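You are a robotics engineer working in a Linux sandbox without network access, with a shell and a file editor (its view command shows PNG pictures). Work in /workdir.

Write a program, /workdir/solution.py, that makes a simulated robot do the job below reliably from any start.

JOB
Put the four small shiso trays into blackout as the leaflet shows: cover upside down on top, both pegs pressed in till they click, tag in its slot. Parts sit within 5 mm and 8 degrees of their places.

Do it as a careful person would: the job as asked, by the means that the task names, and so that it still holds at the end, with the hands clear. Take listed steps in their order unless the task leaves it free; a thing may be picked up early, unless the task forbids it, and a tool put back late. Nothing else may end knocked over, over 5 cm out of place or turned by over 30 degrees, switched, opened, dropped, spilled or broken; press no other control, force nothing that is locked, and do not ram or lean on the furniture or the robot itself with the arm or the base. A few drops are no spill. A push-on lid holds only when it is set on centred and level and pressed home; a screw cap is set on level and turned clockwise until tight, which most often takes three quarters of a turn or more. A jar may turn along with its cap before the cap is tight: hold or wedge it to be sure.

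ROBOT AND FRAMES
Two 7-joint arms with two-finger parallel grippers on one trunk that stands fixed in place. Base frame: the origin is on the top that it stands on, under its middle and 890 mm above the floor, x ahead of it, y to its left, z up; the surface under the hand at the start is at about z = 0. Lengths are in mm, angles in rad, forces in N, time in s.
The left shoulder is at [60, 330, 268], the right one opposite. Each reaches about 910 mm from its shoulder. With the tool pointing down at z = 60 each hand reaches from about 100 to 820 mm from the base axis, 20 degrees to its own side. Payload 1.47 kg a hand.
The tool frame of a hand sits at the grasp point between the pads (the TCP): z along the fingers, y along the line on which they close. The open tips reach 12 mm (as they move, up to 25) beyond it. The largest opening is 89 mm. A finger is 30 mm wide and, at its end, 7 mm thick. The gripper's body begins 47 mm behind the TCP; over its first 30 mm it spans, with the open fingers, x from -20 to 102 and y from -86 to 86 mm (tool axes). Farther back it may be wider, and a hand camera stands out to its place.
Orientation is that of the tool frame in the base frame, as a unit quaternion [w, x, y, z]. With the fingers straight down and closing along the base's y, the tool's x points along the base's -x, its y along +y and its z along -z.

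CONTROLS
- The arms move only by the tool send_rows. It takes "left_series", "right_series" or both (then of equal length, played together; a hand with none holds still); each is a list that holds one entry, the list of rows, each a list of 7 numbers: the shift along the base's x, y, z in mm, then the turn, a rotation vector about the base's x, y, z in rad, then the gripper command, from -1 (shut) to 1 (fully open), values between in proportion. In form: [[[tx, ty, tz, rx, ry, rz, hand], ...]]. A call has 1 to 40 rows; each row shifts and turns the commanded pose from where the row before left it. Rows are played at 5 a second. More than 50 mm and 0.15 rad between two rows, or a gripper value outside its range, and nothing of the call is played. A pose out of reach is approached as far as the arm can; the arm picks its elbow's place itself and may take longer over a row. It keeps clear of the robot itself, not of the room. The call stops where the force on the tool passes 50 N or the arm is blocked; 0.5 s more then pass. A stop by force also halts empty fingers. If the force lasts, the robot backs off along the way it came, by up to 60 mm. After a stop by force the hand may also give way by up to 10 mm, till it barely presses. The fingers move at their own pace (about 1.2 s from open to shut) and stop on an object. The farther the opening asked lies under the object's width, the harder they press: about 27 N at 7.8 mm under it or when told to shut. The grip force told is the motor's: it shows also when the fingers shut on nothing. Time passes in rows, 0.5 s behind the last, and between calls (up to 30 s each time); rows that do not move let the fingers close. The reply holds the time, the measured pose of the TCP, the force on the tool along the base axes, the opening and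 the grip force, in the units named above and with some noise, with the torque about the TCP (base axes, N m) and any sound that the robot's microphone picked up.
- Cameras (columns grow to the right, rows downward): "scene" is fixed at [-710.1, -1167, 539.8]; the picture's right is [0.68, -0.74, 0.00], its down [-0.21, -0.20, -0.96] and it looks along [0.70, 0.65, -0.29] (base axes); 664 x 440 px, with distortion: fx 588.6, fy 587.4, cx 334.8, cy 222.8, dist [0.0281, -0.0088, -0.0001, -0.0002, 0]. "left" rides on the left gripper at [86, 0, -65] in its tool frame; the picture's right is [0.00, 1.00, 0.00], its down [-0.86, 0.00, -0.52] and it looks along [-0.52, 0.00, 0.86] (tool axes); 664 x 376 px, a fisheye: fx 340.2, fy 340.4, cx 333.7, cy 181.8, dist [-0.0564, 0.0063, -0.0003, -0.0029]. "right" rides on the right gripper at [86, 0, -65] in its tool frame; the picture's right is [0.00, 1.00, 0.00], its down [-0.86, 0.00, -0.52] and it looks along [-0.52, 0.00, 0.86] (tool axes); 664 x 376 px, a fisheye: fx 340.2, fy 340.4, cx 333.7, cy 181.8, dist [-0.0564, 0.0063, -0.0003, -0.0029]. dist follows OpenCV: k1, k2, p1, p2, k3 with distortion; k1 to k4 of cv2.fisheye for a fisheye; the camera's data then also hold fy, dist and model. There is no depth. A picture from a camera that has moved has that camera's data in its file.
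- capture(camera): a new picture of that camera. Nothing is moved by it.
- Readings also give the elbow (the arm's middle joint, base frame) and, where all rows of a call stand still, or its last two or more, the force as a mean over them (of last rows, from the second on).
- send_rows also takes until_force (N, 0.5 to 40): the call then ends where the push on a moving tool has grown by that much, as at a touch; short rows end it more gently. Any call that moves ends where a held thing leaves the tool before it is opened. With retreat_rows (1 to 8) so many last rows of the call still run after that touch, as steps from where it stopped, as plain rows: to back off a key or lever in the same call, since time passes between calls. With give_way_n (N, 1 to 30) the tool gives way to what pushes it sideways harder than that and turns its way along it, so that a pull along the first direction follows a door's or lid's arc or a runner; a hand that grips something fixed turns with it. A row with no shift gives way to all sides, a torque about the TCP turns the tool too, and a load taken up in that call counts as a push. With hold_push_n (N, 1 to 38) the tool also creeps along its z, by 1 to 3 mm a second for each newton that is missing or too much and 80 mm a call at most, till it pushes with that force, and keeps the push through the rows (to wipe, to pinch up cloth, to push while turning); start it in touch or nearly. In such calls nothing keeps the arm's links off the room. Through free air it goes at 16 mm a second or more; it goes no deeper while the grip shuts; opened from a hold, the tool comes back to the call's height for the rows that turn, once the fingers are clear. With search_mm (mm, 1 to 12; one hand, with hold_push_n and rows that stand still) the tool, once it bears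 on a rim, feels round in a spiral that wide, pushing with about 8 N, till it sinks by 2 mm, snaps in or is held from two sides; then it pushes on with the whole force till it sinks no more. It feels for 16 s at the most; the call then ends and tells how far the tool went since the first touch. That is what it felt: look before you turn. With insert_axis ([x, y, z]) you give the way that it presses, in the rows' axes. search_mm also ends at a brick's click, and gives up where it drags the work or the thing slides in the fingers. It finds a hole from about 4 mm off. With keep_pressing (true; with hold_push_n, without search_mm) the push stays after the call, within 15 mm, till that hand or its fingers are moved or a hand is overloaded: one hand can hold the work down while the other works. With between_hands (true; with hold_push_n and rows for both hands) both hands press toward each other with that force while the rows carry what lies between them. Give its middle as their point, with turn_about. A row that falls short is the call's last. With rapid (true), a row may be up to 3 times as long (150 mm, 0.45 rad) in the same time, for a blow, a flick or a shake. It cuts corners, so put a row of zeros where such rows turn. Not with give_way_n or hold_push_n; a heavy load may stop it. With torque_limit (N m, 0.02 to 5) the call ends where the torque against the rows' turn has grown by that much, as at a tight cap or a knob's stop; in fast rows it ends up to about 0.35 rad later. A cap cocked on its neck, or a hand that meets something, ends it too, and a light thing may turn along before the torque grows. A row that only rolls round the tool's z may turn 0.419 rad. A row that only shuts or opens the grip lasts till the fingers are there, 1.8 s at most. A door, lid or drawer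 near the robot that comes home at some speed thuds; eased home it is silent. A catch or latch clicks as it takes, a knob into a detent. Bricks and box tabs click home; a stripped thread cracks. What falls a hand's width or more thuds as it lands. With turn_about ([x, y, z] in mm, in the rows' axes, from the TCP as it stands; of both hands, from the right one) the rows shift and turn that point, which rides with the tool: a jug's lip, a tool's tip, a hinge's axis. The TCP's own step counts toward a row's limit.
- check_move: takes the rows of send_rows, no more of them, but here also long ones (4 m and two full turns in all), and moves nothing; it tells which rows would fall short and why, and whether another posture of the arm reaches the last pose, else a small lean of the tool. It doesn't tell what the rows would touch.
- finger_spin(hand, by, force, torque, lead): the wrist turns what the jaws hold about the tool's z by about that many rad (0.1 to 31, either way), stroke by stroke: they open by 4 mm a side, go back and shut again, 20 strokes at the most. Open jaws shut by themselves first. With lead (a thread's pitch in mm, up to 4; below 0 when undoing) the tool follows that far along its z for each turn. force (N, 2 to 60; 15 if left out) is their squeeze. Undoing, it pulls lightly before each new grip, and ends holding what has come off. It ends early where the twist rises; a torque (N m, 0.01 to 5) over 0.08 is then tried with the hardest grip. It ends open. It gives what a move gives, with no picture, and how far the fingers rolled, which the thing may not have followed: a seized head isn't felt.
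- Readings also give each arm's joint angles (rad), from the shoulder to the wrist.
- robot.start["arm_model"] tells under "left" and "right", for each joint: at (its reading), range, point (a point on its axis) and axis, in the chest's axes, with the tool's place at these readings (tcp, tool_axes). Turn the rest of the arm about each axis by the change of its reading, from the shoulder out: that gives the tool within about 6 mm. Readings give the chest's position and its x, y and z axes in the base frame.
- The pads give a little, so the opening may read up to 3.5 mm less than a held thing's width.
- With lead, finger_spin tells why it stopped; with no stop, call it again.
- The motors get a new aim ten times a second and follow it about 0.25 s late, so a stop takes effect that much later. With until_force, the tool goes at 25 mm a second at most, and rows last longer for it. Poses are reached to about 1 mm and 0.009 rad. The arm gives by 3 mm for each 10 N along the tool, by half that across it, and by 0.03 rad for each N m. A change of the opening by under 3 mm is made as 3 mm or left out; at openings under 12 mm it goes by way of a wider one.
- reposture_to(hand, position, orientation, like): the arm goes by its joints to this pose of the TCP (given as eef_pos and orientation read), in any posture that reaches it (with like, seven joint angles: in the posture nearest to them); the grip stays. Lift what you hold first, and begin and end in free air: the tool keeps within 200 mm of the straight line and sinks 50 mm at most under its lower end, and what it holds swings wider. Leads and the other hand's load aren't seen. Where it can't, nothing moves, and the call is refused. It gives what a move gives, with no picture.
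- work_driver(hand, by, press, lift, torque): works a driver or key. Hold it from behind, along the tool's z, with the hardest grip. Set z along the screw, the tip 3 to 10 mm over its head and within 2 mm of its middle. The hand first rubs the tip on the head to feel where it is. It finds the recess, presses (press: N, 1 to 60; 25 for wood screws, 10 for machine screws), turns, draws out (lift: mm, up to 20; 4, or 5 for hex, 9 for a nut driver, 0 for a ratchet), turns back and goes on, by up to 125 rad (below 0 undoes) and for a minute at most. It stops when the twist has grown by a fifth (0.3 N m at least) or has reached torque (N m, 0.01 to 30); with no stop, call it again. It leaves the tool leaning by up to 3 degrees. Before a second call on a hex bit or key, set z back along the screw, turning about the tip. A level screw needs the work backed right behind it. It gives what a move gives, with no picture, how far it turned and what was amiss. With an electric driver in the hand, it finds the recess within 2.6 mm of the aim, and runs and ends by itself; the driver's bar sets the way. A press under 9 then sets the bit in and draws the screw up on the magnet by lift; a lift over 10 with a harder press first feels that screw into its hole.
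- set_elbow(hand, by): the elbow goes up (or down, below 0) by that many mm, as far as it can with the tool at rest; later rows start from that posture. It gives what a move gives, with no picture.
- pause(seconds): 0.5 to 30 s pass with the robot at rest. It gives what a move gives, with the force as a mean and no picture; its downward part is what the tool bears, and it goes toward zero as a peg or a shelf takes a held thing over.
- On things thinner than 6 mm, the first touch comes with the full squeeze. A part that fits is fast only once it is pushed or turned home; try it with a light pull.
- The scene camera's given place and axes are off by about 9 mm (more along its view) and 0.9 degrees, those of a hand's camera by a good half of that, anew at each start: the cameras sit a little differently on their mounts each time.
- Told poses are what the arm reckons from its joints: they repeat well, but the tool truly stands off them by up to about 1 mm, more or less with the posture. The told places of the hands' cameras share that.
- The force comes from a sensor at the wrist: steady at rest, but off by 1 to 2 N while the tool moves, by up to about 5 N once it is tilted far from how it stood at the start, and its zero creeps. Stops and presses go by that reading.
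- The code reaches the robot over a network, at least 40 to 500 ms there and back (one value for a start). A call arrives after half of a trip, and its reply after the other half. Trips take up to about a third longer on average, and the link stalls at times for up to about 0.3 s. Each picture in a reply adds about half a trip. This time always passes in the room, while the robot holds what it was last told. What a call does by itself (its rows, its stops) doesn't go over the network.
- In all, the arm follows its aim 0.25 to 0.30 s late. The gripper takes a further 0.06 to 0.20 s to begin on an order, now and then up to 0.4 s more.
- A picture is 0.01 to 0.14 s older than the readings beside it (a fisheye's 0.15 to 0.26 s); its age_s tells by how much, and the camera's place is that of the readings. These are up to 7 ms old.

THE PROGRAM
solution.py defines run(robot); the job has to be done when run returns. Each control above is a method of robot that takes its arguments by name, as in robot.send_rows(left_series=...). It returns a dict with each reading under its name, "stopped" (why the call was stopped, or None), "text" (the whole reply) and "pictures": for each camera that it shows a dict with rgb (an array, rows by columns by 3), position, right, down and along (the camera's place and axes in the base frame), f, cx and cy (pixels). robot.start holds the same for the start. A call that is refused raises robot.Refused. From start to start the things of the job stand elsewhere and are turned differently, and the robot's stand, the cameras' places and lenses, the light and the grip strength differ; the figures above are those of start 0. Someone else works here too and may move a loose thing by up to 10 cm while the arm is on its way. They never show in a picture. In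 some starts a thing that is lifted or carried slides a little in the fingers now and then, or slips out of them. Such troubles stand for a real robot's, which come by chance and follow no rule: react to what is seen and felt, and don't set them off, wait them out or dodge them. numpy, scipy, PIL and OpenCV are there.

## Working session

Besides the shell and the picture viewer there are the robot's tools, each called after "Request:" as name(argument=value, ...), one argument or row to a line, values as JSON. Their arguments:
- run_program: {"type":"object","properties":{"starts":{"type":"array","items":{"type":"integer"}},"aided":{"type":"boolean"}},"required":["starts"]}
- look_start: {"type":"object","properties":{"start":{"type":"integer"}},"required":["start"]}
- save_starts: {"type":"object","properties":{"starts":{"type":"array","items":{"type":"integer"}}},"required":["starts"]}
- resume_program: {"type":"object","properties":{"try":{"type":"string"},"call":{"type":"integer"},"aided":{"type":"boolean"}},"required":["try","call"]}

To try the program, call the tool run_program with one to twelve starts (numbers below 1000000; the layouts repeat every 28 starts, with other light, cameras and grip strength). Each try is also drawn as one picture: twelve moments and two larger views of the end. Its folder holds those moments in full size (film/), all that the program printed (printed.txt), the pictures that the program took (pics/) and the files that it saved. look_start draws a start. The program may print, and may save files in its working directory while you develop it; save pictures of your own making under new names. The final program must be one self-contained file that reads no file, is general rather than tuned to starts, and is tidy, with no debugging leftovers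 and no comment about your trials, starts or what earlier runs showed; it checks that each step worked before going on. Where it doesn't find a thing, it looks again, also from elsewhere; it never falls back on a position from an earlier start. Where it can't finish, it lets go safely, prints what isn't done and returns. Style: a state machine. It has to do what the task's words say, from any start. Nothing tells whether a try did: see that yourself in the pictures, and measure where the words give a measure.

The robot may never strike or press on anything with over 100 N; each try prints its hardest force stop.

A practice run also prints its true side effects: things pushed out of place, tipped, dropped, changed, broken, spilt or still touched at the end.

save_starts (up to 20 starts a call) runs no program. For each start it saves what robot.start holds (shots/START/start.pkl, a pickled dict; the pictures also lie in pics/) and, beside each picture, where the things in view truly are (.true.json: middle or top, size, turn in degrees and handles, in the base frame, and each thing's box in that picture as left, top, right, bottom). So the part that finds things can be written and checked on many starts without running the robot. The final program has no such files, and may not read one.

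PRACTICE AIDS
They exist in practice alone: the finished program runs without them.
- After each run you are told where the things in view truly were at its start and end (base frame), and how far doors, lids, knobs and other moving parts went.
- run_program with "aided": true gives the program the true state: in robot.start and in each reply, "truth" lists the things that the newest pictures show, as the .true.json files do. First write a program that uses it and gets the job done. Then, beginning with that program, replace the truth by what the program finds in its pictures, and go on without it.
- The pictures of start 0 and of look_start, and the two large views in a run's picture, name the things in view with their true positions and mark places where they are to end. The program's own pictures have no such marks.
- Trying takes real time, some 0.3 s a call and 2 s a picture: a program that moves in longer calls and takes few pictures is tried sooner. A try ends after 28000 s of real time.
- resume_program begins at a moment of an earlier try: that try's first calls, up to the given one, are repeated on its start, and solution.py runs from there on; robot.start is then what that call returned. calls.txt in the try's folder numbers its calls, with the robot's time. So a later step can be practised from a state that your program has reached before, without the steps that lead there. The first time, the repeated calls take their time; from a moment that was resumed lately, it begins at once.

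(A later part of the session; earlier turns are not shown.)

```bash
cd /workdir && cat src/f_plans.py
```

```text
# ---------------------------------------------------------------- planning the steps
# The choice of each option is a function that gives its path for the scene as last seen.

# By how much the fingers open wider than what they are to grip.
PLAY = {"pot": 26, "cover": 14.5, "peg": 8, "tag": 11}
POT_OPENING, EAR_OPENING = KNOB_WIDTH + PLAY["pot"], EAR_WIDTH + PLAY["cover"]
LOADS = {"pot": POT_SPHERES, "cover": COVER_SPHERES, "peg": PEG_SPHERES, "tag": TAG_SPHERES}
READY, CARRY_HEIGHT = 65.0, 100.0
# Pinched by an ear, the cover turns in the fingers under its weight; friction holds it between two angles.
DROOP, HANGING = 64 * DEG, 97 * DEG
# Pinched deep by upright fingers, it sags by this much and locks.
SAG = 20 * DEG
COVER_HANG, TRIP_OVERLAP = EAR_END + HOLE, 5.0
RAISED, TRIPPED = 6, 11
EASY = 3.3
# A peg that is let go with its point raised by this much comes to lie.
TIPPING = 35 * DEG
Flip = collections.namedtuple("Flip", "sign lean half tilt drag reach end last_tilt skew long_way bends height")


def option(path_of, penalty, *arguments):
    def choice():
        return path_of(*arguments)
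    choice.arguments = arguments
    return choice, choice(), penalty


def visit(tool):
    """Tool poses: ready, at work, withdrawn."""
    return [shifted(tool, Z * READY), tool, shifted(tool, Z * READY)]


def pick_and_place(start, goal, grasp, lift, detour=0.0):
    """Tool poses: ready, grasp, lifted, on the way, over the goal, at the goal, withdrawn."""
    first, last = compose(start, grasp), compose(goal, grasp)
    up, over = (shifted(tool, Z * max(lift - part[0][2], 45)) for tool, part in ((first, start), (last, goal)))
    return [shifted(first, Z * READY), first, up, shifted(between(up, over, 0.5), X * detour), over, last, shifted(last, Z * READY)]


def raising(cover, lean, tilt, drag):
    """Stations (cover, grasp angle) on which its +y ear is lifted round the other one, which follows by `drag`, till it hangs.

    The fingers start `tilt` off upright, leaning away from the cover, and end leaning by `lean` toward its open side."""
    (position, axes), up = cover, cover[1][2, 2] > 0
    sense, droop = (1, DROOP) if up else (-1, np.pi - HANGING)
    foot = position + axes @ (vec(0, -158, -TRAY_DEPTH) if up else vec(0, -EAR_END, 0))
    chord, out = position + axes @ PIVOT - foot, unit(axes[:, 1] * [1, 1, 0])
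    slope, rise, roll = np.arcsin(unit(chord)[2]), np.arcsin(axes[2, 1]), -np.arctan(axes[2, 0] / axes[2, 2])
    first = np.clip(sense * (90 * DEG - tilt - rise), -112 * DEG, 35 * DEG)
    stations = [(cover, first)]
    for fraction, free in ((0.35, False), (0.7, False), (1, False), (1, True)):
        angle = slope + max(droop - slope, 0) * fraction
        length = np.interp(fraction, [0, 1], [np.linalg.norm(chord), COVER_HANG + 12])
        pivot = foot + (out * np.cos(angle) + Z * np.sin(angle)) * length + out * drag * fraction
        if free:
            pivot[2] = max(foot[2], 75 if leans(cover) else BOARD_TOP) + COVER_HANG + 25
        grasp = np.clip(first - sense * (angle - rise), -90 * DEG, 35 * DEG)
        stations.append((raised(pivot, -out * sense, angle if up else np.pi - angle, roll * (1 - fraction)), grasp))
    return stations + [(raised(pivot, -out * sense, HANGING), hanging_grasp(lean))]


def hanging_grasp(lean):
    return lean + 90 * DEG - HANGING


def laying(tray, lean, end, tilt, skew):
    """Stations on which the hanging cover trips over the end of one ear of the tray and comes down toward `end`.

    With `skew` it comes down turned about that ear's hole."""
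    facing = turn(Z * skew) @ tray[1][:, 1] * end
    trip, stations = tray[0] - tray[1][:, 1] * end * HOLE - facing * (EAR_END - HOLE), []
    for angle, back in zip(vec(83, 83, 68, 52, 36, 22, 10, abs(skew) / DEG / 8) * DEG, (22, 0, 0, 0, 0, 0, 0, 0)):
        length = COVER_HANG - np.interp(angle / DEG, [20, 60], [0, TRIP_OVERLAP])
        pivot = trip + (facing * np.cos(angle) + Z * np.sin(angle)) * length + (Z * np.cos(angle) - facing * np.sin(angle)) * EAR_THICK / 2
        grasp = np.interp(angle / DEG, [0, 83], [tilt - 90 * DEG, hanging_grasp(lean)])
        stations.append((raised(pivot - facing * back, facing, np.pi - angle), grasp))
    return stations


def swing_between(a, b, long_way):
    swing = wrap(bearing(b[1][:, 2]) - bearing(a[1][:, 2]))
    return swing - 2 * np.pi * np.sign(swing) * long_way


def carrying(first, last, long_way, bends, height):
    """Stations between two hanging ones, with the cover's lower end at `height`.

    `bends` has two rows (x, y, turn) by which the way leaves the straight one."""
    (a, angle), (b, _) = first, last
    swing = swing_between(a, b, long_way)
    return [((vec(*(a[0] + (b[0] - a[0]) * f)[:2] + bend[:2], height + EAR_END), turn(Z * (swing * f + bend[2])) @ a[1]), angle)
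            for f, bend in zip((0, 1 / 3, 2 / 3, 1), np.pad(bends, ((1, 1), (0, 0))))]


def ear_path(stations, sign, reach=EAR_REACH):
    poses = [compose(pose, ear_grasp(angle, sign, reach)) for pose, angle in stations]
    return [shifted(poses[0], Z * READY), *poses, shifted(poses[-1], Z * READY)]


def peg_pinches(peg):
    """Sets of (grasp, penalty) by which a loose peg is moved, each with the width that it grips; the plainest first."""
    lean, low, high = peg_lean(peg), 2.0, BOARD_TOP + 1.5
    rounds = [(0, low), (90, low)], [(0, 5.5), (90, 5.5)], [(angle, low) for angle in (20, -20, 75, 105, 40, -40)], [(90, high)]
    for ways in rounds if abs(lean) < 15 * DEG else ([(0, low)], [(0, high)]):
        for tilt, (angle, height) in itertools.product(vec(0, 12, 25, 45) * DEG, ways):
            offsets = (0, -6, 6, -11, 11) if tilt == 0 else (0, -3, 3, -6)
            yield [(compose(leaning(-lean), peg_pinch(angle * DEG + half, offset, tilt, sign, height)), abs(offset) / 25 + abs(np.sin(2 * angle * DEG)))
                   for offset in offsets for sign in (1, -1) for half in ((0, np.pi) if tilt else (0,))], np.ptp(peg_outline(angle * DEG))


def tag_pinches():
    """The same for the tag: by its faces, by the plate's edges or by the stem."""
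    yield [(face_grasp(angle * DEG, sign), 0) for angle in range(0, 360, 30) for sign in (1, -1)], TAG_THICK
    for tilts in ((0,), (20, -20), (40, -40)):
        yield [(lying_tag_grasp(tilt * DEG, sign), 0) for tilt in tilts for sign in (1, -1)], TAG_WIDTH
        yield [(lying_tag_grasp(tilt * DEG, sign, np.interp(tilt, [-20, 0, 20], [8, 5, 17]), STEM_WIDTH), 0.5) for tilt in tilts for sign in (1, -1)], STEM_WIDTH


def room_for(spheres, obstacles):
    return min((box.distance(spheres[:, :3]) - spheres[:, 3]).min() for box in obstacles)


def cheapest(plans, count=6):
    return list(itertools.islice(plans, count))


def cost_of(pair):
    return pair[0].cost + pair[1].cost + 0.1 * np.abs(pair[0].exit - pair[1].entry).max()


class Planner:
    """Finds clear paths for each step, cheapest first."""

    def __init__(self, link, scene):
        self.link, self.scene = link, scene
        self.arms = list(link.arms.values())

    def supposing(self, name, pose):
        """A planner for the scene with one thing elsewhere."""
        return Planner(self.link, Scene(self.scene, **{name: pose}))

    def either_arm(self, options, obstacles, opening, guesses=8):
        return sorted((p for arm in self.arms for p in arm.plans(options, obstacles, opening, guesses=guesses)), key=lambda p: p.cost)

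    def transfers(self, options, obstacles, opening, load_of):
        """The best ways to carry a part along paths from `pick_and_place`."""
        return cheapest(p for p in self.either_arm(options, obstacles, opening) if p.carries(load_of(p), 2, 4, obstacles))

    def view(self, arms, target, distance, azimuths, slants):
        """Ways to have a hand's camera look at a point, so far off the vertical; the azimuth is the side on which it rides."""
        def path(azimuth, slant):
            axes = turn(Z * azimuth) @ turn(Y * (slant - CAMERA_SLANT)) @ np.diag([1.0, -1.0, -1.0])
            return [(target - axes @ (CAMERA_PLACE + distance * CAMERA_AIM), axes)]

        options = [option(path, k / 2, azimuth * DEG, slant * DEG) for azimuth in azimuths for k, slant in enumerate(slants)]
        return sorted((p for arm in arms for p in arm.plans(options, self.scene.obstacles(), FULL_OPENING, guesses=16)), key=lambda p: p.cost)

    def pot(self, colour):
        scene = self.scene

        def path(azimuth, tilt, sign, quarter, detour):
            grasp = compose(level([0, 0, 0], azimuth), knob_grasp(tilt, sign))
            return pick_and_place(scene[colour], spun(scene.seat(colour), quarter), grasp, CARRY_HEIGHT, detour)

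        def load_of(plan):
            return placed(POT_SPHERES, compose(inverse(plan.path[1]), scene[colour]))

        twist = yaw_of(scene[colour]) - yaw_of(scene["tray"])
        quarters = [q for q in np.arange(4) * 90 * DEG if abs(wrap(q - twist)) < 130 * DEG]
        for tilts, detours in (([0], [0, -80]), ([0, 25 * DEG], [0, 110]), ([0, 25 * DEG, 40 * DEG], [-150, 0, 200])):
            options = [option(path, tilt + abs(detour) / 400 + 0.2 * abs(wrap(quarter - twist)), azimuth, tilt, sign, quarter, detour)
                       for azimuth in np.arange(0, 360, 30) * DEG for tilt in tilts for sign in ((1, -1) if tilt else (1,))
                       for quarter in quarters for detour in detours]
            plans = self.transfers(options, scene.obstacles(colour), POT_OPENING, load_of)
            if plans and (plans[0].cost < 1.6 or len(tilts) > 1):
                break
        return plans

    def lay_downs(self):
        """Each (arm, sign, lean, end, tilt, skew) with which the hanging cover can be laid on the tray."""
        obstacles, found = self.scene.obstacles("ears", "cover"), []
        for skews in ([0], [-5 * DEG, 5 * DEG], [-10 * DEG, 10 * DEG]):
            for arm, sign, lean in itertools.product(self.arms, (1, -1), vec(-20, 5, 30) * DEG):
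                options = [(way, ear_path(laying(self.scene["tray"], lean, *way), sign)[1:], 0)
                           for way in itertools.product((1, -1), (0, 25 * DEG), skews)]
                load = placed(COVER_SPHERES, inverse(ear_grasp(hanging_grasp(lean), sign)))
                ways = {p.choice for p in arm.plans(options, obstacles, EAR_OPENING, guesses=20) if p.carries(load, 0, 1, [])}
                found += [(arm, sign, lean, *way) for way in sorted(ways)]
            if found:
                break
        return found

    def raisings(self, covers, arm, sign, lean, drags=(0,)):
        """Plans to raise the cover from any of these poses; their choice is (index, half turn, tilt, drag, reach of the fingers)."""
        if covers[0][1][2, 2] > 0:
            tilts, reaches = (55, 65, 35, 80) if leans(covers[0]) else (55, 65), (EAR_REACH,)
        else:
            tilts, reaches = (0, 25, 50) if leans(covers[0]) else (0, 25), (EAR_REACH, 5.5, 2.8)
        options = [((k, half, tilt, drag, reach), ear_path(raising(spun(covers[k], half), lean, tilt, drag), sign, reach)[:-1], (tilt - tilts[0] * DEG))
                   for k, half, tilt, drag, reach in itertools.product(range(len(covers)), (0, np.pi), vec(*tilts) * DEG, drags, reaches)]
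        return arm.plans(options, self.scene.obstacles("ears", "cover"), EAR_OPENING, guesses=20 if len(covers) == 1 else 4)

    def cover(self, lay_downs, drags=(0,), rounds=8):
        """Ways to raise the cover by an ear till it hangs, carry it over and lay it down with the open side on the tray."""
        scene, rng = self.scene, self.link.rng
        obstacles, hindrances = scene.obstacles("ears", "cover"), scene.obstacles("cover") + ROBOT_STAND

        def stations(flip):
            rise = raising(spun(scene["cover"], flip.half), flip.lean, flip.tilt, flip.drag)
            fall = laying(scene["tray"], flip.lean, flip.end, flip.last_tilt, flip.skew)
            return rise + carrying(rise[-1], fall[0], flip.long_way, flip.bends, flip.height) + fall

        def path(flip):
            return ear_path(stations(flip), flip.sign, flip.reach)

        def free(poses):
            swept = [placed(COVER_SPHERES, between(a, b, f)) for a, b in zip(poses, poses[1:]) for f in np.linspace(0, 1, 5)]
            return room_for(np.vstack(swept), hindrances) > 0

        def clear_of_arms(plan):
            flip, = plan.choice.arguments
            return plan.carries(placed(COVER_SPHERES, inverse(ear_grasp(hanging_grasp(flip.lean), flip.sign))), RAISED, TRIPPED, [])

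        ends = []
        for grip, falls in itertools.groupby(lay_downs, lambda way: way[:3]):
            deepest = {way[:3]: way for way in sorted(p.choice[1:] for p in self.raisings([scene["cover"]], *grip, drags))}
            ends += [(*grip, *rise, *fall[3:]) for fall in falls for rise in deepest.values()]
        plans = []
        for attempt in range(rounds if ends else 0):
            bends = (rng.normal(0, 1, (2, 3)) * vec(70, 50, 0.4) + vec(30, 0, 0)) * (attempt % 4 > 0)
            options = {arm: [] for arm in self.arms}
            for (arm, *way), long_way in itertools.product(ends, (False, True)):
                for height in (40, 100, 160):
                    flip = Flip(*way, long_way, bends, height)
                    poses = [pose for pose, _ in stations(flip)[RAISED - 1:TRIPPED]]
                    swing = abs(swing_between(poses[0], poses[-1], long_way))
                    if swing < 4.8 and free(poses[:-1]):
                        length = sum(np.linalg.norm(a[0] - b[0]) for a, b in zip(poses, poses[1:])) + 3 * abs(flip.drag)
                        options[arm].append(option(path, swing / 5 + length / 800 + (flip.tilt + flip.last_tilt - 1) * 1.2 + EAR_REACH - flip.reach, flip))
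                        break
            for arm in self.arms:
                plans += cheapest(filter(clear_of_arms, arm.plans(options[arm], obstacles, EAR_OPENING)), 2)
            if plans and min(p.cost for p in plans) < 2.8 + 0.15 * attempt:
                break
        return sorted(plans, key=lambda p: p.cost)

    def free_spots(self, name, xs, yaws, room):
        """Poses on the board with room to spare for a lying peg, the open cover, or the tag as it rests now."""
        scene, part = self.scene, self.scene[name]
        axes = LYING if name in PEGS else np.eye(3) if name == "cover" else scene.resting(name, part)[1]
        spots = [scene.resting(name, compose(scene["board"], (vec(x, y, 0), turn(Z * yaw) @ axes)))
                 for x in xs for y in np.arange(-420, 421, 60) for yaw in yaws]
        others = scene.obstacles(name, "board") + scene.fittings()
        return [spot for spot in spots if room_for(placed(LOADS[kind(name)], spot), others) > room
                and np.linalg.norm(spot[0] - part[0]) + 100 * np.linalg.norm(rotvec(spot[1] @ part[1].T)) > 25]

    def cover_shift(self, lay_downs):
        """Ways to carry the cover, open side up, to a place from which it can be laid on the tray."""
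        scene, now = self.scene, self.scene["cover"]
        spots = self.free_spots("cover", (-20, 30), np.arange(0, 180, 22.5) * DEG, 12)
        ease = {}
        for grip in {way[:3] for way in lay_downs} if spots else ():
            for p in self.raisings(spots, *grip):
                ease[p.choice[0]] = min(p.cost, ease.get(p.choice[0], np.inf))

        def path(k, half, goal_half, sign, lift):
            grasp = ear_grasp(90 * DEG, sign, 11, -3.5)
            return pick_and_place(spun(scene["cover"], half), spun(spots[k], goal_half), grasp, lift)

        def load_of(plan):
            held = inverse(ear_grasp(90 * DEG, plan.choice.arguments[3], 11, -3.5))
            sagging = compose(held, (PIVOT - turn(X * SAG) @ PIVOT, turn(X * SAG)))
            return np.vstack([placed(COVER_SPHERES, held), placed(COVER_SPHERES, sagging)])

        best = sorted(ease, key=lambda k: ease[k] + np.linalg.norm(spots[k][0] - now[0]) / 500)
        for k in best[:14]:
            options = [option(path, abs(wrap(yaw_of(now) + half - yaw_of(spots[k]) - goal_half)) / 3 + lift / 200, k, half, goal_half, sign, lift)
                       for half in (0, np.pi) for goal_half in (0, np.pi) for sign in (1, -1) for lift in (170, 235)]
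            plans = self.transfers(options, scene.obstacles("ears", "cover"), EAR_OPENING, load_of)
            if plans and self.supposing("cover", spots[k]).cover(lay_downs, rounds=4):
                return plans
        return []

    def picks(self, name, grasps, width, turns=((0, 0),)):
        """The best plans to take a small part, in one list for each arm and each of the pairs (grasp, penalty).

        The turns are pairs (angle about the part's z, penalty). Nothing else may be in the fingers' way as they close."""
        def path(grasp, angle):
            return visit(compose(spun(self.scene[name], angle), grasp))

        obstacles, opening = self.scene.obstacles(name), width + PLAY[kind(name)]
        closing = np.vstack([hand_spheres(gap) for gap in np.linspace(HEAD_WIDTH if name in PEGS else width, opening, 3)])
        under = self.scene.middle(name) - Z * (SMALL[kind(name)] / 2 + 4)
        around = [box for box in obstacles if box.distance(under) > 0]
        options = [option(path, penalty + cost + max(0, 4.5 - room) / 2.5, grasp, angle) for grasp, penalty in grasps for angle, cost in turns
                   if (room := room_for(placed(closing, path(grasp, angle)[1]), around)) > 1]
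        groups = collections.defaultdict(list)
        for plan in self.either_arm(options, obstacles, opening, 12):
            groups[plan.arm, id(plan.choice.arguments[0])].append(plan)
        return [cheapest(plans, 3) for plans in groups.values()]

    def pinches(self, name):
        """Such lists for a part that is only to be moved."""
        part, found = self.scene[name], []
        turns = [(angle * DEG, 0) for angle in (range(0, 360, 30) if name in PEGS and peg_lean(part) > 80 * DEG else [0])]
        for grasps, width in tag_pinches() if name == "tag" else peg_pinches(part):
            found += self.picks(name, grasps, width, turns)
            if sum(plans[0].cost < EASY / 2 for plans in found) > (20 if len(turns) > 1 else 1):
                break
        return sorted(found, key=lambda plans: plans[0].cost)[:24]

    def deliveries(self, name, picks, goal, turns=((0, 0),)):
        """Pairs of a pick and a plan that sets the part at `goal()`; the arm may change its posture in between."""
        def path(grasp, angle):
            return visit(compose(spun(goal(), angle), grasp))

        obstacles, pairs = self.scene.obstacles(name, "ears"), []
        for plans in picks:
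            options = [option(path, cost, plans[0].choice.arguments[0], angle) for angle, cost in turns]
            pairs += itertools.product(plans, cheapest(plans[0].arm.plans(options, obstacles, plans[0].opening), 3))
        return sorted(pairs, key=cost_of)

    def upright(self, name, goal):
        """Ways to stand a peg or the tag in the hole where it has the pose `goal()` once it is home."""
        def grasps(grasp, tilts, penalty):
            return [(grasp(tilt * DEG, sign), tilt * penalty) for tilt in tilts for sign in (1, -1)]

        if name == "tag":
            turns = [(0, 0), (np.pi, 0)]
            if lies(self.scene[name]):
                return self.deliveries(name, self.picks(name, grasps(lying_tag_grasp, (32, 45, 56), 0), TAG_WIDTH), goal, turns)
            return self.deliveries(name, self.picks(name, grasps(standing_tag_grasp, (0, 20, 35, 50, 62), 1 / 40), TAG_THICK, turns), goal, turns)
        if stands(self.scene[name]):
            picks = self.picks(name, grasps(standing_peg_grasp, (0, 22, 45), 1 / 30), HEAD_WIDTH, [(angle * DEG, 0) for angle in range(0, 360, 30)])
        else:
            picks = self.picks(name, grasps(lying_peg_grasp, (32, 45), 0), HEAD_WIDTH)
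        turns = [(angle * DEG, abs(angle) / 80) for angle in range(-120, 121, 20)]
        return self.deliveries(name, picks, lambda: shifted(goal(), Z * PEG_PROUD), turns)

    def shift(self, name, goal):
        """Ways to lay a loose peg or the tag at a place from which it can be stood at `goal()`; a leaning peg tips over there."""
        part, picks = self.scene[name], self.pinches(name)
        lean = np.clip(peg_lean(part), -TIPPING, TIPPING) * (name in PEGS)
        spots = self.free_spots(name, (-50, 30), np.arange(0, 360, 90) * DEG, 70) if picks else []
        spots.sort(key=lambda spot: np.linalg.norm(spot[0] - goal()[0]) + np.linalg.norm(spot[0] - part[0]) / 2)
        ways = []
        for spot in spots[:48]:
            onward = self.supposing(name, spot).upright(name, goal)
            if onward and cost_of(onward[0]) < EASY - 0.3:
                pairs = self.deliveries(name, picks, functools.partial(shifted, compose(spot, leaning(lean)), Z * 9 * abs(lean) / TIPPING))
                ways += [pairs] * bool(pairs)
                if len(ways) > 3 or pairs and cost_of(pairs[0]) < EASY:
                    break
        return min(ways, key=lambda pairs: cost_of(pairs[0]), default=[])

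    def shoves(self, name, way):
        """Options for the shut fingers' tips to push a small part along a way; only their narrow side does not ride up on the flat tag."""
        scene, hand, ahead = self.scene, hand_spheres(0), unit(way)
        obstacles, own = scene.obstacles(name), [box.placed(scene[name]) for box in BULK[kind(name)]]
        floor = max(scene.floor(name, scene.middle(name) + ahead * along) for along in (-45, -20, 0))
        backs, options = np.arange(63, -9, -3), []

        def path(offset, azimuth, tilt, spin):
            first = compose(at_height(level(scene.middle(name) + offset, azimuth), floor + 1), tips_on(Z * 0, tilt, spin))
            return [backed(first, READY), first, shifted(first, way), backed(shifted(first, way), READY)]

        if name == "tag" and lies(scene[name]):
            leans = [(0, 0, 0), (0, 0, 180), *itertools.product((90, -90), [25], (90, 270))]
        else:
            leans = [*itertools.product([0], [0], range(0, 360, 90)), *itertools.product(range(0, 360, 45), (12, 25, 45, 60), range(0, 360, 90))]
        for side, (azimuth, tilt, spin) in itertools.product((0, -7, 7), vec(*leans) * DEG + X * bearing(way)):
            offset = np.cross(Z, ahead) * side
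            spheres = placed(hand, path(offset, azimuth, tilt, spin)[1])
            gaps = np.min([box.distance(spheres[:, :3] - backs[:, None, None] * ahead) - spheres[:, 3] for box in own], (0, 2))
            offset -= ahead * backs[np.argmax(gaps[1:] < 3)]
            if gaps[0] > 3 > 0 > gaps.min() and room_for(placed(hand, path(offset, azimuth, tilt, spin)[1]), obstacles) > 0:
                options.append(option(path, tilt + abs(side) / 10, offset, azimuth, tilt, spin))
        return options

    def push(self, name, goal):
        """Ways to push a small part out to where the fingers get round it."""
        scene, part, ways = self.scene, self.scene[name], []
        others = scene.obstacles(name, "board") + scene.fittings() + ROBOT_STAND
        for angle, length in itertools.product(yaw_of(scene["tray"]) + np.arange(0, 360, 15) * DEG, (45, 90, 150)):
            way = heading(angle) * length
            rooms = [room_for(placed(LOADS[kind(name)], shifted(part, way * f)), others) for f in np.linspace(0, 1, 7)]
            onward = self.supposing(name, scene.resting(name, shifted(part, way * (1 - 6 / length))))
            if min(rooms) > min(rooms[0], 0) - 3 and onward.scene.ledge(name) <= 0:
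                ways.append((length / 100 - min(rooms[-1], 40) / 20, way, onward))
        for _, way, onward in sorted(ways, key=lambda way: way[0]):
            plans = cheapest(p for p in self.either_arm(self.shoves(name, way), scene.obstacles(name), 0, 4) if p.cost < 1.5 * EASY)
            if plans and onward.pinches(name):
                return plans
        return []

    def press(self, name, end):
        """Ways to press on the head of a peg that stands in its hole."""
        def path(azimuth, tilt, spin):
            return visit(compose(spun(self.scene.hole(end), azimuth), tips_on(Z * HEAD_LENGTH, tilt, spin)))

        options = [option(path, tilt / 15, azimuth * DEG, tilt * DEG, spin)
                   for azimuth in range(-120, 121, 30) for tilt in (0, 20, 40) for spin in (0, np.pi)]
        return cheapest(self.either_arm(options, self.scene.obstacles(name), 0))
```

```bash
cd /workdir && cat src/g_job.py
```

```text
# ---------------------------------------------------------------- the job

MOST_TRIES, MOST_SEARCHES, MOST_TROUBLES = 9, 4, 30
DRAG_REACH, DRAG_DEPTH, DRAGS = 60.0, 5.0, (-70, 70, 140)
# An ear of the cover that lies further than this off the tray's may be out of view of the hand that brings the peg.
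ASKEW = 15.0
ROUND_HOPS = [Z * 0] + [heading(angle * DEG) * r for r, step in ((2.3, 60), (1.2, 120), (4.4, 40), (3.2, 90)) for angle in range(0, 360, step)]
SLOT_HOPS = [vec(x, y, 0) for y in (0, 2, -2, 4, -4) for x in (0, 1.3, -1.3, 2.6, -2.6)]
# How high over the top the finger tips go that push a small part.
SKIM = {"peg": 2.5, "tag": 1.3}
ALL_ROUND, ASLANT = range(0, 360, 45), (50, 40, 25)
# Views of the left hand, mirrored for the right one: x, y, azimuth of the camera.
OVERVIEW = [(270, 700, 180), (330, 580, 180), (350, 420, 90), (330, 180, 180), (350, 0, -90)]


class Job:
    """The state machine: each state does one step, checks it and returns the next state."""

    def __init__(self, robot):
        self.link, self.scene = Link(robot), Scene(unseen=level([0, 0, 0], 0))
        self.planner, self.eyes = Planner(self.link, self.scene), Eyes(self.link, self.scene)
        self.tries, self.fumbles, self.views = collections.Counter(), collections.Counter(), []
        self.done = set()   # the steps that were checked and found done
        self.lost = set()   # things that are not where the scene has them
        self.set_in = {}    # the pegs that wait to be pressed, with the end of the tray at which each stands
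        self.part = None    # the part that is being worked on
        self.plan = None    # the plan within whose path a hand is
        self.ways = []      # the ways that were chosen for the next state
        self.grasp = None   # the tool's pose in the frame of the held part
        self.trail = []     # poses and postures that lead back to where the held part was taken

    def run(self):
        state, troubles = self.raise_hands, 0
        while state:
            try:
                state = state()
            except (Trouble, ArithmeticError, LookupError, ValueError, cv2.error, self.link.robot.Refused) as trouble:
                print(f"{state.__name__}: {trouble}")
                troubles += 1
                if isinstance(trouble, Slipped) and self.plan and len(self.plan.arm.load):
                    self.note_drop()
                if state == self.give_up:
                    return
                state = self.give_up if troubles > MOST_TROUBLES else self.choose if isinstance(trouble, Moved) else self.recover

    # ------------------------------------------------------------ states

    def raise_hands(self):
        for arm in self.planner.arms:
            arm.move(at_height(arm.pose, max(arm.pose[0][2], 360)))
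        return self.survey

    def survey(self):
        """Looks over the whole top with both hands, from other sides too if need be, and finds the large things."""
        for attempt in range(3):
            self.views += self.overview(attempt)
            missing = self.eyes.survey(self.views)
            if not missing:
                break
        if set(missing) & {"board", *PARTS}:
            print("Not found:", ", ".join(missing))
            return self.give_up
        del self.scene["unseen"]
        self.scene["tag"] = self.scene.holder()
        return self.calibrate

    def calibrate(self):
        """Each hand sees the same thing from near by and from several sides, which shows how its camera sits."""
        for arm in self.planner.arms:
            distances = {name: np.linalg.norm((self.scene[name][0] - arm.chain.base)[:2]) for name in ("tray", *SEATS, "cover")}
            name = min(distances, key=lambda name: abs(distances[name] - 350) - 150 * (name == "tray"))
            for azimuth in (0, 120, 240):
                self.views += self.shoot([arm], self.scene[name][0], 240, range(azimuth, azimuth + 80, 25), (12, 25, 0))
        self.eyes.calibrate(self.views)
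        self.lost |= set(self.eyes.discover(PEGS, self.views))
        self.done.add("survey")
        return self.choose

    def choose(self):
        """The first step of the leaflet that is not done; before that, what is missed has to be found."""
        steps = [("survey", self.calibrate if "tag" in self.scene else self.survey)] + [(colour, self.seat_pot) for colour in SEATS]
        steps += [("pots", self.check_pots), ("cover", self.lay_cover)]
        steps += [(name, self.press_peg) for name in self.set_in] + [(name, self.place_peg) for name in PEGS]
        steps += [("tag", self.place_tag), ("all", self.check_all)]
        steps = [(name, self.find_again) for name in PARTS if name in self.lost] + [step for step in steps if step[0] not in self.done]
        if not steps:
            return self.finish
        self.part, state = steps[0]
        self.tries[steps[0]] += 1
        return state if self.tries[steps[0]] <= (MOST_SEARCHES if self.part in self.lost else MOST_TRIES) else self.give_up

    def find_again(self):
        """Seeks a missed part from above its last place and from all round that, then all over the top."""
        name, eyes, views = self.part, self.eyes, []
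        place, attempt = at_height(self.scene.get(name, self.scene.rack(1)), BOARD_TOP + 15)[0], self.tries[name, self.find_again]
        sides = [([attempt * 25 + k * 144 + a for a in (0, 20, -20)], (45, 30, 15)) for k in range(5)]
        if name == "cover":
            self.scene["unseen"] = level([0, 0, 0], 0)
        for azimuths, slants in [(ALL_ROUND, (0, 13, 25)), *sides]:
            views += self.shoot(self.planner.arms, place, 500 if name == "cover" else 300, azimuths, slants)
            seen = eyes.search(name, views, place[:2], (260, 260))
            if merit(seen) > GOOD and (name != "cover" or len(views) > 2):
                break
        else:
            if merit(seen) < FAIR[kind(name)]:
                seen = eyes.search(name, views + self.overview(attempt))
        if eyes.accept(name, seen):
            self.lost.discard(name)
            self.tries[name, self.find_again] = 0
            self.scene.pop("unseen", None)
        return self.choose

    def seat_pot(self):
        colour = self.part
        if self.scene.seated(colour):
            return self.judge(True)
        plan = self.enter(self.planner.pot(colour))
        arm, path = plan.arm, self.take(plan)
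        self.carry(path[2], step=25)
        self.carry(*path[3:5])
        target = self.aim(plan, 5, "tray")
        self.carry(shifted(target, Z * 13), step=20, within=0.5)
        arm.feel(shifted(target, -Z * 3), 3, step=2)
        self.scene[colour] = compose(arm.pose, inverse(self.grasp))
        self.release()
        self.look(arm, "tray", colour)
        return self.judge(self.scene.seated(colour))

    def check_pots(self):
        self.examine("tray", *SEATS)
        self.done -= {colour for colour in SEATS if colour in self.lost or not self.scene.seated(colour)}
        return self.judge(self.done >= set(SEATS))

    def lay_cover(self):
        if self.scene.covered(DRAG_REACH):
            return self.judge(True)
        lay_downs = self.planner.lay_downs()
        plans = self.planner.cover(lay_downs)
        self.ways = self.planner.cover_shift(lay_downs) if not plans and stands(self.scene["cover"]) else []
        if self.ways:
            return self.shift_cover
        plan = self.enter(plans or self.planner.cover(lay_downs, DRAGS))
        arm, path, (flip,) = plan.arm, self.take(plan), plan.choice.arguments
        self.carry(*path[2:RAISED + 1], step=20, angle=0.08)
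        self.carry(*path[RAISED + 1:TRIPPED], step=25, angle=0.1)
        lift = Z * self.gauge_hang(arm, path[TRIPPED])
        self.carry(shifted(path[TRIPPED], lift))
        self.trail = []
        arm.move(*(shifted(pose, lift) for pose in path[TRIPPED + 1:-2]), between(path[-3], path[-2], 0.75), step=15, angle=0.06)
        arm.feel(shifted(path[-2], -Z * 3), 4, step=2)
        self.scene["cover"] = compose(arm.pose, inverse(ear_grasp(flip.last_tilt - 90 * DEG, flip.sign, flip.reach)))
        self.release()
        self.examine("cover")
        self.examine("cover", "tray", slants=ASLANT)
        self.examine("cover", "tray")
        return self.judge(self.scene.covered(DRAG_REACH))

    def shift_cover(self):
        plan = self.enter(self.ways)
        arm, path = plan.arm, self.take(plan)
        self.carry(*path[2:5], step=20, angle=0.08)
        self.carry(shifted(path[5], Z * 15), step=15)
        arm.feel(shifted(path[5], -Z * 3), 4, step=2)
        self.scene["cover"] = compose(path[5], inverse(self.grasp))
        self.release()
        self.examine("cover")
        return self.choose

    def place_peg(self):
        scene, loose = self.scene, [name for name in PEGS if name not in self.done]
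        if max(scene.misfit(1), scene.misfit(-1)) > ASKEW:
            self.examine("cover")
        holes, racks = ([(name, functools.partial(place, end)) for name in loose for end in (1, -1) if scene.peg_in(place(end)) in (None, name)]
                        for place in (scene.hole, scene.rack))
        return self.stand_up(holes, self.peg_to_tray, racks, self.peg_to_rack)

    def place_tag(self):
        if self.scene.tagged():
            return self.judge(True)
        return self.stand_up([("tag", self.scene.slot)], self.insert_tag, [("tag", self.scene.holder)], self.insert_tag)

    def stand_up(self, goals, to_goal, rests, to_rest):
        """Chooses how a small part gets to its goal: straight, or by way of another spot or of the place in which it is kept.

        Goals and rests are pairs (part, function that gives the pose); of standing parts, the one that is harder to place goes first."""
        scene, planner = self.scene, self.planner
        direct = [(name, pairs) for name, goal in goals if (pairs := planner.upright(name, goal))]
        direct.sort(key=lambda way: -cost_of(way[1][0]) if stands(scene[way[0]]) else cost_of(way[1][0]))
        detours = [([(name, goal) for name, goal in goals if scene.ledge(name) > 0 or self.fumbles[name] > 1], planner.push, self.push_part)]
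        if not direct or not stands(scene[direct[0][0]]) and cost_of(direct[0][1][0]) > EASY:
            detours += [(goals, planner.shift, self.shift_part), (rests, planner.upright, to_rest), (rests, planner.shift, self.shift_part)]
            detours += [(goals, planner.push, self.push_part)] * (not direct)
        for places, ways, state in detours:
            for self.part, place in places:
                self.ways = [] if self.part in PEGS and stands(scene[self.part]) else ways(self.part, place)
                if self.ways:
                    return state
        if not direct:
            raise Unreachable(f"no way to take {self.part}")
        self.part, self.ways = direct[0]
        return to_goal

    def push_part(self):
        """Sets the shut fingers' tips on the top behind a small part and slides them along."""
        plan = self.enter(self.ways)
        arm, path = plan.arm, self.approach(plan)
        if not arm.feel(shifted(path[1], Z * 2), 5, step=5):
            arm.send(arm.still(6), hold_push_n=2.5, insert_axis=[0, 0, -1])
            gap = arm.pose[0][2] - path[1][0][2]
            lift = Z * (gap * (gap > -4) + SKIM[kind(self.part)])
            arm.move(shifted(path[1], lift), within=0.5)
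            arm.feel(shifted(path[2], lift), 6, step=4)
            self.scene[self.part] = self.scene.resting(self.part, shifted(self.scene[self.part], arm.pose[0] - path[1][0]))
        self.fumbles[self.part] = 0
        self.release()
        self.examine(self.part)
        return self.choose

    def shift_part(self):
        place = self.fetch()
        self.carry(shifted(place.path[1], Z * 12), step=20)
        place.arm.feel(shifted(place.path[1], -Z * 4), 3, step=2)
        self.scene[self.part] = compose(place.path[1], inverse(self.grasp))
        self.release()
        self.look(place.arm, self.part)
        return self.choose

    def peg_to_rack(self):
        place = self.fetch()
        self.seek(shifted(self.aim(place, 1, "board"), Z * (SHANK_LENGTH - PEG_PROUD)), SHANK_LENGTH - 2, ROUND_HOPS)
        self.release()
        self.look(place.arm, self.part)
        return self.choose

    def peg_to_tray(self):
        """Puts the peg's point into the cover's hole, draws that over the tray's hole and lets the peg in."""
        name, place = self.part, self.fetch()
        end = min((1, -1), key=lambda end: np.linalg.norm(self.scene.hole(end)[0] - place.path[1][0]))
        askew = self.scene.misfit(end) > ASKEW
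        rim = shifted(self.aim(place, 1, *["cover"] * (not askew), "tray"), Z * (SHANK_LENGTH - EAR_THICK - PEG_PROUD))
        if not self.scene.covered(DRAG_REACH):
            self.done -= set() if self.done & set(PEGS) else {"cover"}
            raise Trouble("the cover is out of place")
        offset = self.scene.cover_hole(end) - self.scene.hole(end)[0]
        hop = self.seek(shifted(rim, offset + Z * EAR_THICK), DRAG_DEPTH + np.clip(offset[2], 0, 4), ROUND_HOPS)
        rim, bulge = shifted(rim, hop / 2), self.scene.hole(end)[1][:, 0] * (offset @ offset) / (16 * HOLE)
        drawn = at_height(rim, max(rim[0][2] + 1.5, place.arm.pose[0][2]))
        place.arm.move(shifted(between(place.arm.pose, drawn, 0.5), bulge), drawn, step=5)
        self.seek(rim, 7.5, ROUND_HOPS)
        self.set_in[name] = end
        self.release()
        self.look(place.arm, "cover", "tray", name)
        if askew:
            self.examine("cover")
        return self.choose

    def press_peg(self):
        name, end = self.part, self.set_in.pop(self.part)
        if self.scene.peg_in(self.scene.hole(end)) != name or self.scene.misfit(end) > 7:
            return self.choose
        plan = self.enter(self.planner.press(name, end))
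        arm, home = plan.arm, plan.path[1]
        arm.move(shifted(home, Z * 18), step=20, within=0.5)
        touched = arm.feel(shifted(home, -Z * 3), 3, step=1.5)
        proud = arm.pose[0][2] - home[0][2]
        if touched and (proud < 2.5 or proud < 11 and arm.press(24)):
            self.done.add(name)
            self.scene[name] = self.scene.hole(end)
        self.release()
        self.look(arm, "cover", "tray", name)
        return self.choose

    def insert_tag(self):
        """Lets the tag into the tray's slot, or into its holder on the way there."""
        place = self.fetch()
        arm, home = place.arm, self.aim(place, 1, "tray", "board")
        self.seek(shifted(home, Z * STEM_LENGTH), STEM_LENGTH + 1, [self.scene["tag"][1] @ hop for hop in SLOT_HOPS])
        if arm.pose[0][2] > home[0][2] + 2:
            arm.feel(at_height(arm.pose, home[0][2] - 1), 8, step=1.5)
        self.scene["tag"] = self.scene.resting("tag", self.scene["tag"])
        self.release()
        self.look(arm, "tray", "tag")
        return self.judge(self.scene.tagged())

    def check_all(self):
        scene = self.scene
        self.examine("cover", "tray", *PEGS, slants=ASLANT)
        in_place = {scene.peg_in(scene.hole(1)), scene.peg_in(scene.hole(-1)), scene.tagged() and "tag"} - self.lost
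        self.done -= {*PEGS, "tag"} - in_place
        return self.judge(scene.covered(5) and self.done >= {"tag", *PEGS})

    def recover(self):
        """Puts back what is held, draws the hand away and looks for the part again."""
        self.let_go()
        if "survey" in self.done and self.part not in self.lost:
            self.examine(self.part if self.part in self.scene else "tray")
        return self.choose

    def finish(self):
        for arm in self.planner.arms:
            self.park(arm)
        print("The blackout set is complete.")

    def give_up(self):
        print("Not done:", ", ".join(name for name in (*SEATS, "cover", *PEGS, "tag") if name not in self.done) or "the last check")
        self.let_go()

    # ------------------------------------------------------------ moves that the states share

    def judge(self, worked):
        if worked and self.part not in self.lost:
            self.done.add(self.part)
        return self.choose

    def note_drop(self):
        """The part that left the fingers is to be sought under the hand."""
        pose = compose(self.plan.arm.pose, inverse(self.grasp))
        self.scene[self.part] = pose if kind(self.part) in SMALL else self.scene.resting(self.part, pose)
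        self.lost.add(self.part)
        self.trail = []

    def park(self, arm):
        arm.reposture(PARKED, self.scene.obstacles())

    def enter(self, plans):
        """Parks the other arm and brings a hand to the beginning of the first plan that it can get to."""
        for plan in plans[:5]:
            arm = plan.arm
            try:
                if not self.trail:
                    self.plan = None
                    self.park(arm.other)
                    if abs(arm.asked - plan.opening) > 3:
                        arm.grip(plan.opening)
                arm.reposture(plan.entry, self.scene.obstacles(*([self.part] if self.trail else [])))
                arm.move(plan.path[0])
            except Unreachable as reason:
                print(reason)
                continue
            self.plan = plan
            return plan
        raise Unreachable(f"no clear way for {self.part}")

    def shoot(self, arms, target, distance, azimuths, slants):
        """A list with a view of a point, or an empty one if no hand gets there."""
        plans = self.planner.view(arms, target, distance, azimuths, slants)
        return [self.eyes.picture(self.enter(plans).arm)] if plans else []

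    def overview(self, attempt):
        """Views that cover the top, from other sides at each attempt."""
        return [view for arm, side in zip(self.planner.arms, (1, -1)) for x, y, azimuth in OVERVIEW
                for view in self.shoot([arm], vec(x, y * side, 0), 470, [azimuth * side + attempt * 70 + a for a in (0, 20, -20)], (0, 10))]

    def look(self, arm, *names):
        """Brings the scene up to date from where a hand is; tells whether all in view is about where it was."""
        before = dict(self.scene)
        missed = self.eyes.review(arm, names, self.part if self.trail else None)
        self.lost |= (missed & set(PARTS)) - ({"tray", *SEATS} if "cover" in self.done or self.scene.covered(DRAG_REACH) else set())
        self.scene.update({colour: self.scene.seat(colour) for colour in SEATS if colour in self.done and colour not in names})
        return not self.lost & set(names) and all(np.linalg.norm(self.scene[name][0] - before[name][0]) < 20 for name in before)

    def examine(self, *names, slants=(0, 13, 25)):
        """Looks at things from above the first of them."""
        self.look(self.enter(self.planner.view(self.planner.arms, self.scene[names[0]][0], 330, ALL_ROUND, slants)).arm, *names)

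    def approach(self, plan):
        """Looks at the part once more and brings the fingers close over it; returns the path as it then is."""
        if not self.look(plan.arm, *["board"] * (self.part == "tag"), self.part):
            raise Moved("something is not where it was")
        path = plan.renewed()
        near = between(path[1], path[0], 25 / READY)
        plan.arm.move(path[0])
        if plan.arm.feel(near, 6, step=5):
            self.lost.add(self.part)
            raise Trouble(f"the fingers met something above {self.part}")
        plan.arm.move(near, within=0.5)
        return path

    def take(self, plan):
        """Grips the part; returns the path on which it is to go."""
        arm, path = plan.arm, self.approach(plan)
        width = plan.opening - PLAY[kind(self.part)]
        blocked = arm.feel(path[1], 5, step=5) and arm.miss(path[1]) > 3
        if blocked or not max(1.2, (HEAD_WIDTH if self.part in PEGS else width) - 3.5) < arm.grip(0) < width + 3.5:
            self.lost.add(self.part)
            self.fumbles[self.part] += 1
            raise Trouble(f"the fingers {'met something above' if blocked else 'missed'} {self.part}, {arm.opening:.0f} mm apart")
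        self.grasp = compose(inverse(self.scene[self.part]), path[1])
        arm.load = placed(LOADS[kind(self.part)], inverse(self.grasp))
        self.trail = [path[1]]
        return path

    def carry(self, *poses, **pace):
        self.plan.arm.move(*poses, **pace)
        self.trail += poses

    def fetch(self):
        """Takes a small part and brings it over its goal; returns the plan for setting it down."""
        pick = self.enter(list(dict.fromkeys(pick for pick, _ in self.ways)))
        path = self.take(pick)
        if pick.arm.feel(between(path[1], path[2], 0.2), 10, step=4):
            self.fumbles[self.part] += 1
            raise Trouble(f"{self.part} does not come free")
        self.carry(path[2], step=15)
        self.trail.append(pick.arm.posture)
        place = self.enter([place for first, place in self.ways if first is pick])
        self.trail.append(place.path[0])
        return place

    def watch(self, arm, *names):
        """Looks at how the held part lies in the hand, and at the named things."""
        self.scene[self.part] = compose(arm.pose, inverse(self.grasp))
        self.look(arm, *names)
        self.grasp = compose(inverse(self.scene[self.part]), arm.pose)

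    def aim(self, plan, index, *names):
        """Looks at the held part and its goal; returns the pose of that index, corrected for how the part lies in the hand."""
        planned = self.grasp
        self.watch(plan.arm, *names)
        target = compose(compose(plan.choice()[index], inverse(planned)), self.grasp)
        if apart(target, plan.path[index]) > 30 or self.lost & set(names):
            raise Trouble(f"{self.part} or its goal has moved")
        return target

    def seek(self, rim, depth, hops):
        """Lets the held part into a hole, `depth` below the pose in which its end is level with the rim.

        Where it bears on the rim it tries beside that; returns the hop that let it in."""
        arm = self.plan.arm
        if arm.pose[0][2] > rim[0][2] + 20:
            self.carry(shifted(rim, Z * 12), step=20)
            if arm.feel(shifted(rim, Z * 2), 3, step=3):
                rim = at_height(rim, arm.pose[0][2])
        for hop in hops:
            arm.move(shifted(rim, hop + Z * 1.5), within=0.6)
            arm.feel(shifted(rim, hop - Z * depth), 5, step=1.5)
            if arm.pose[0][2] < rim[0][2] - min(depth / 2, 4):
                self.scene[self.part] = compose(arm.pose, inverse(self.grasp))
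                return hop
            arm.move(shifted(rim, hop + Z * 1.5))
        raise Trouble(f"{self.part} does not find its hole")

    def gauge_hang(self, arm, trip):
        """Touches the top with the hanging cover's lower ear; tells by how much the hand has to stay above its plan."""
        if not arm.feel(shifted(trip, -Z * 52), 3, step=5):
            raise Trouble("the cover does not reach the top")
        gaps = arm.pose[0][2] - trip[0][2] + (self.scene["tray"][0][2] - TRIP_OVERLAP - vec(BOARD_TOP, 0)) - 1.2
        return float(np.clip(min(gaps, key=abs), -4, 4))

    def release(self):
        arm, self.trail = self.plan.arm, []
        arm.load = NO_LOAD
        arm.grip(self.plan.opening)
        arm.move(shifted(arm.pose, self.plan.retreat), step=25)

    def let_go(self):
        """Takes a held part back the way it came, then opens the hand and lifts it."""
        if not self.plan:
            return
        arm = self.plan.arm
        while self.trail:
            station = self.trail.pop()
            if not self.trail:
                arm.feel(station, 4, step=5)
                self.scene[self.part] = compose(arm.pose, inverse(self.grasp))
            elif isinstance(station, np.ndarray):
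                arm.reposture(station, self.scene.obstacles(self.part))
            else:
                arm.move(station, step=25, angle=0.1)
        self.release()
        self.plan = None


def run(robot):
    Job(robot).run()
```

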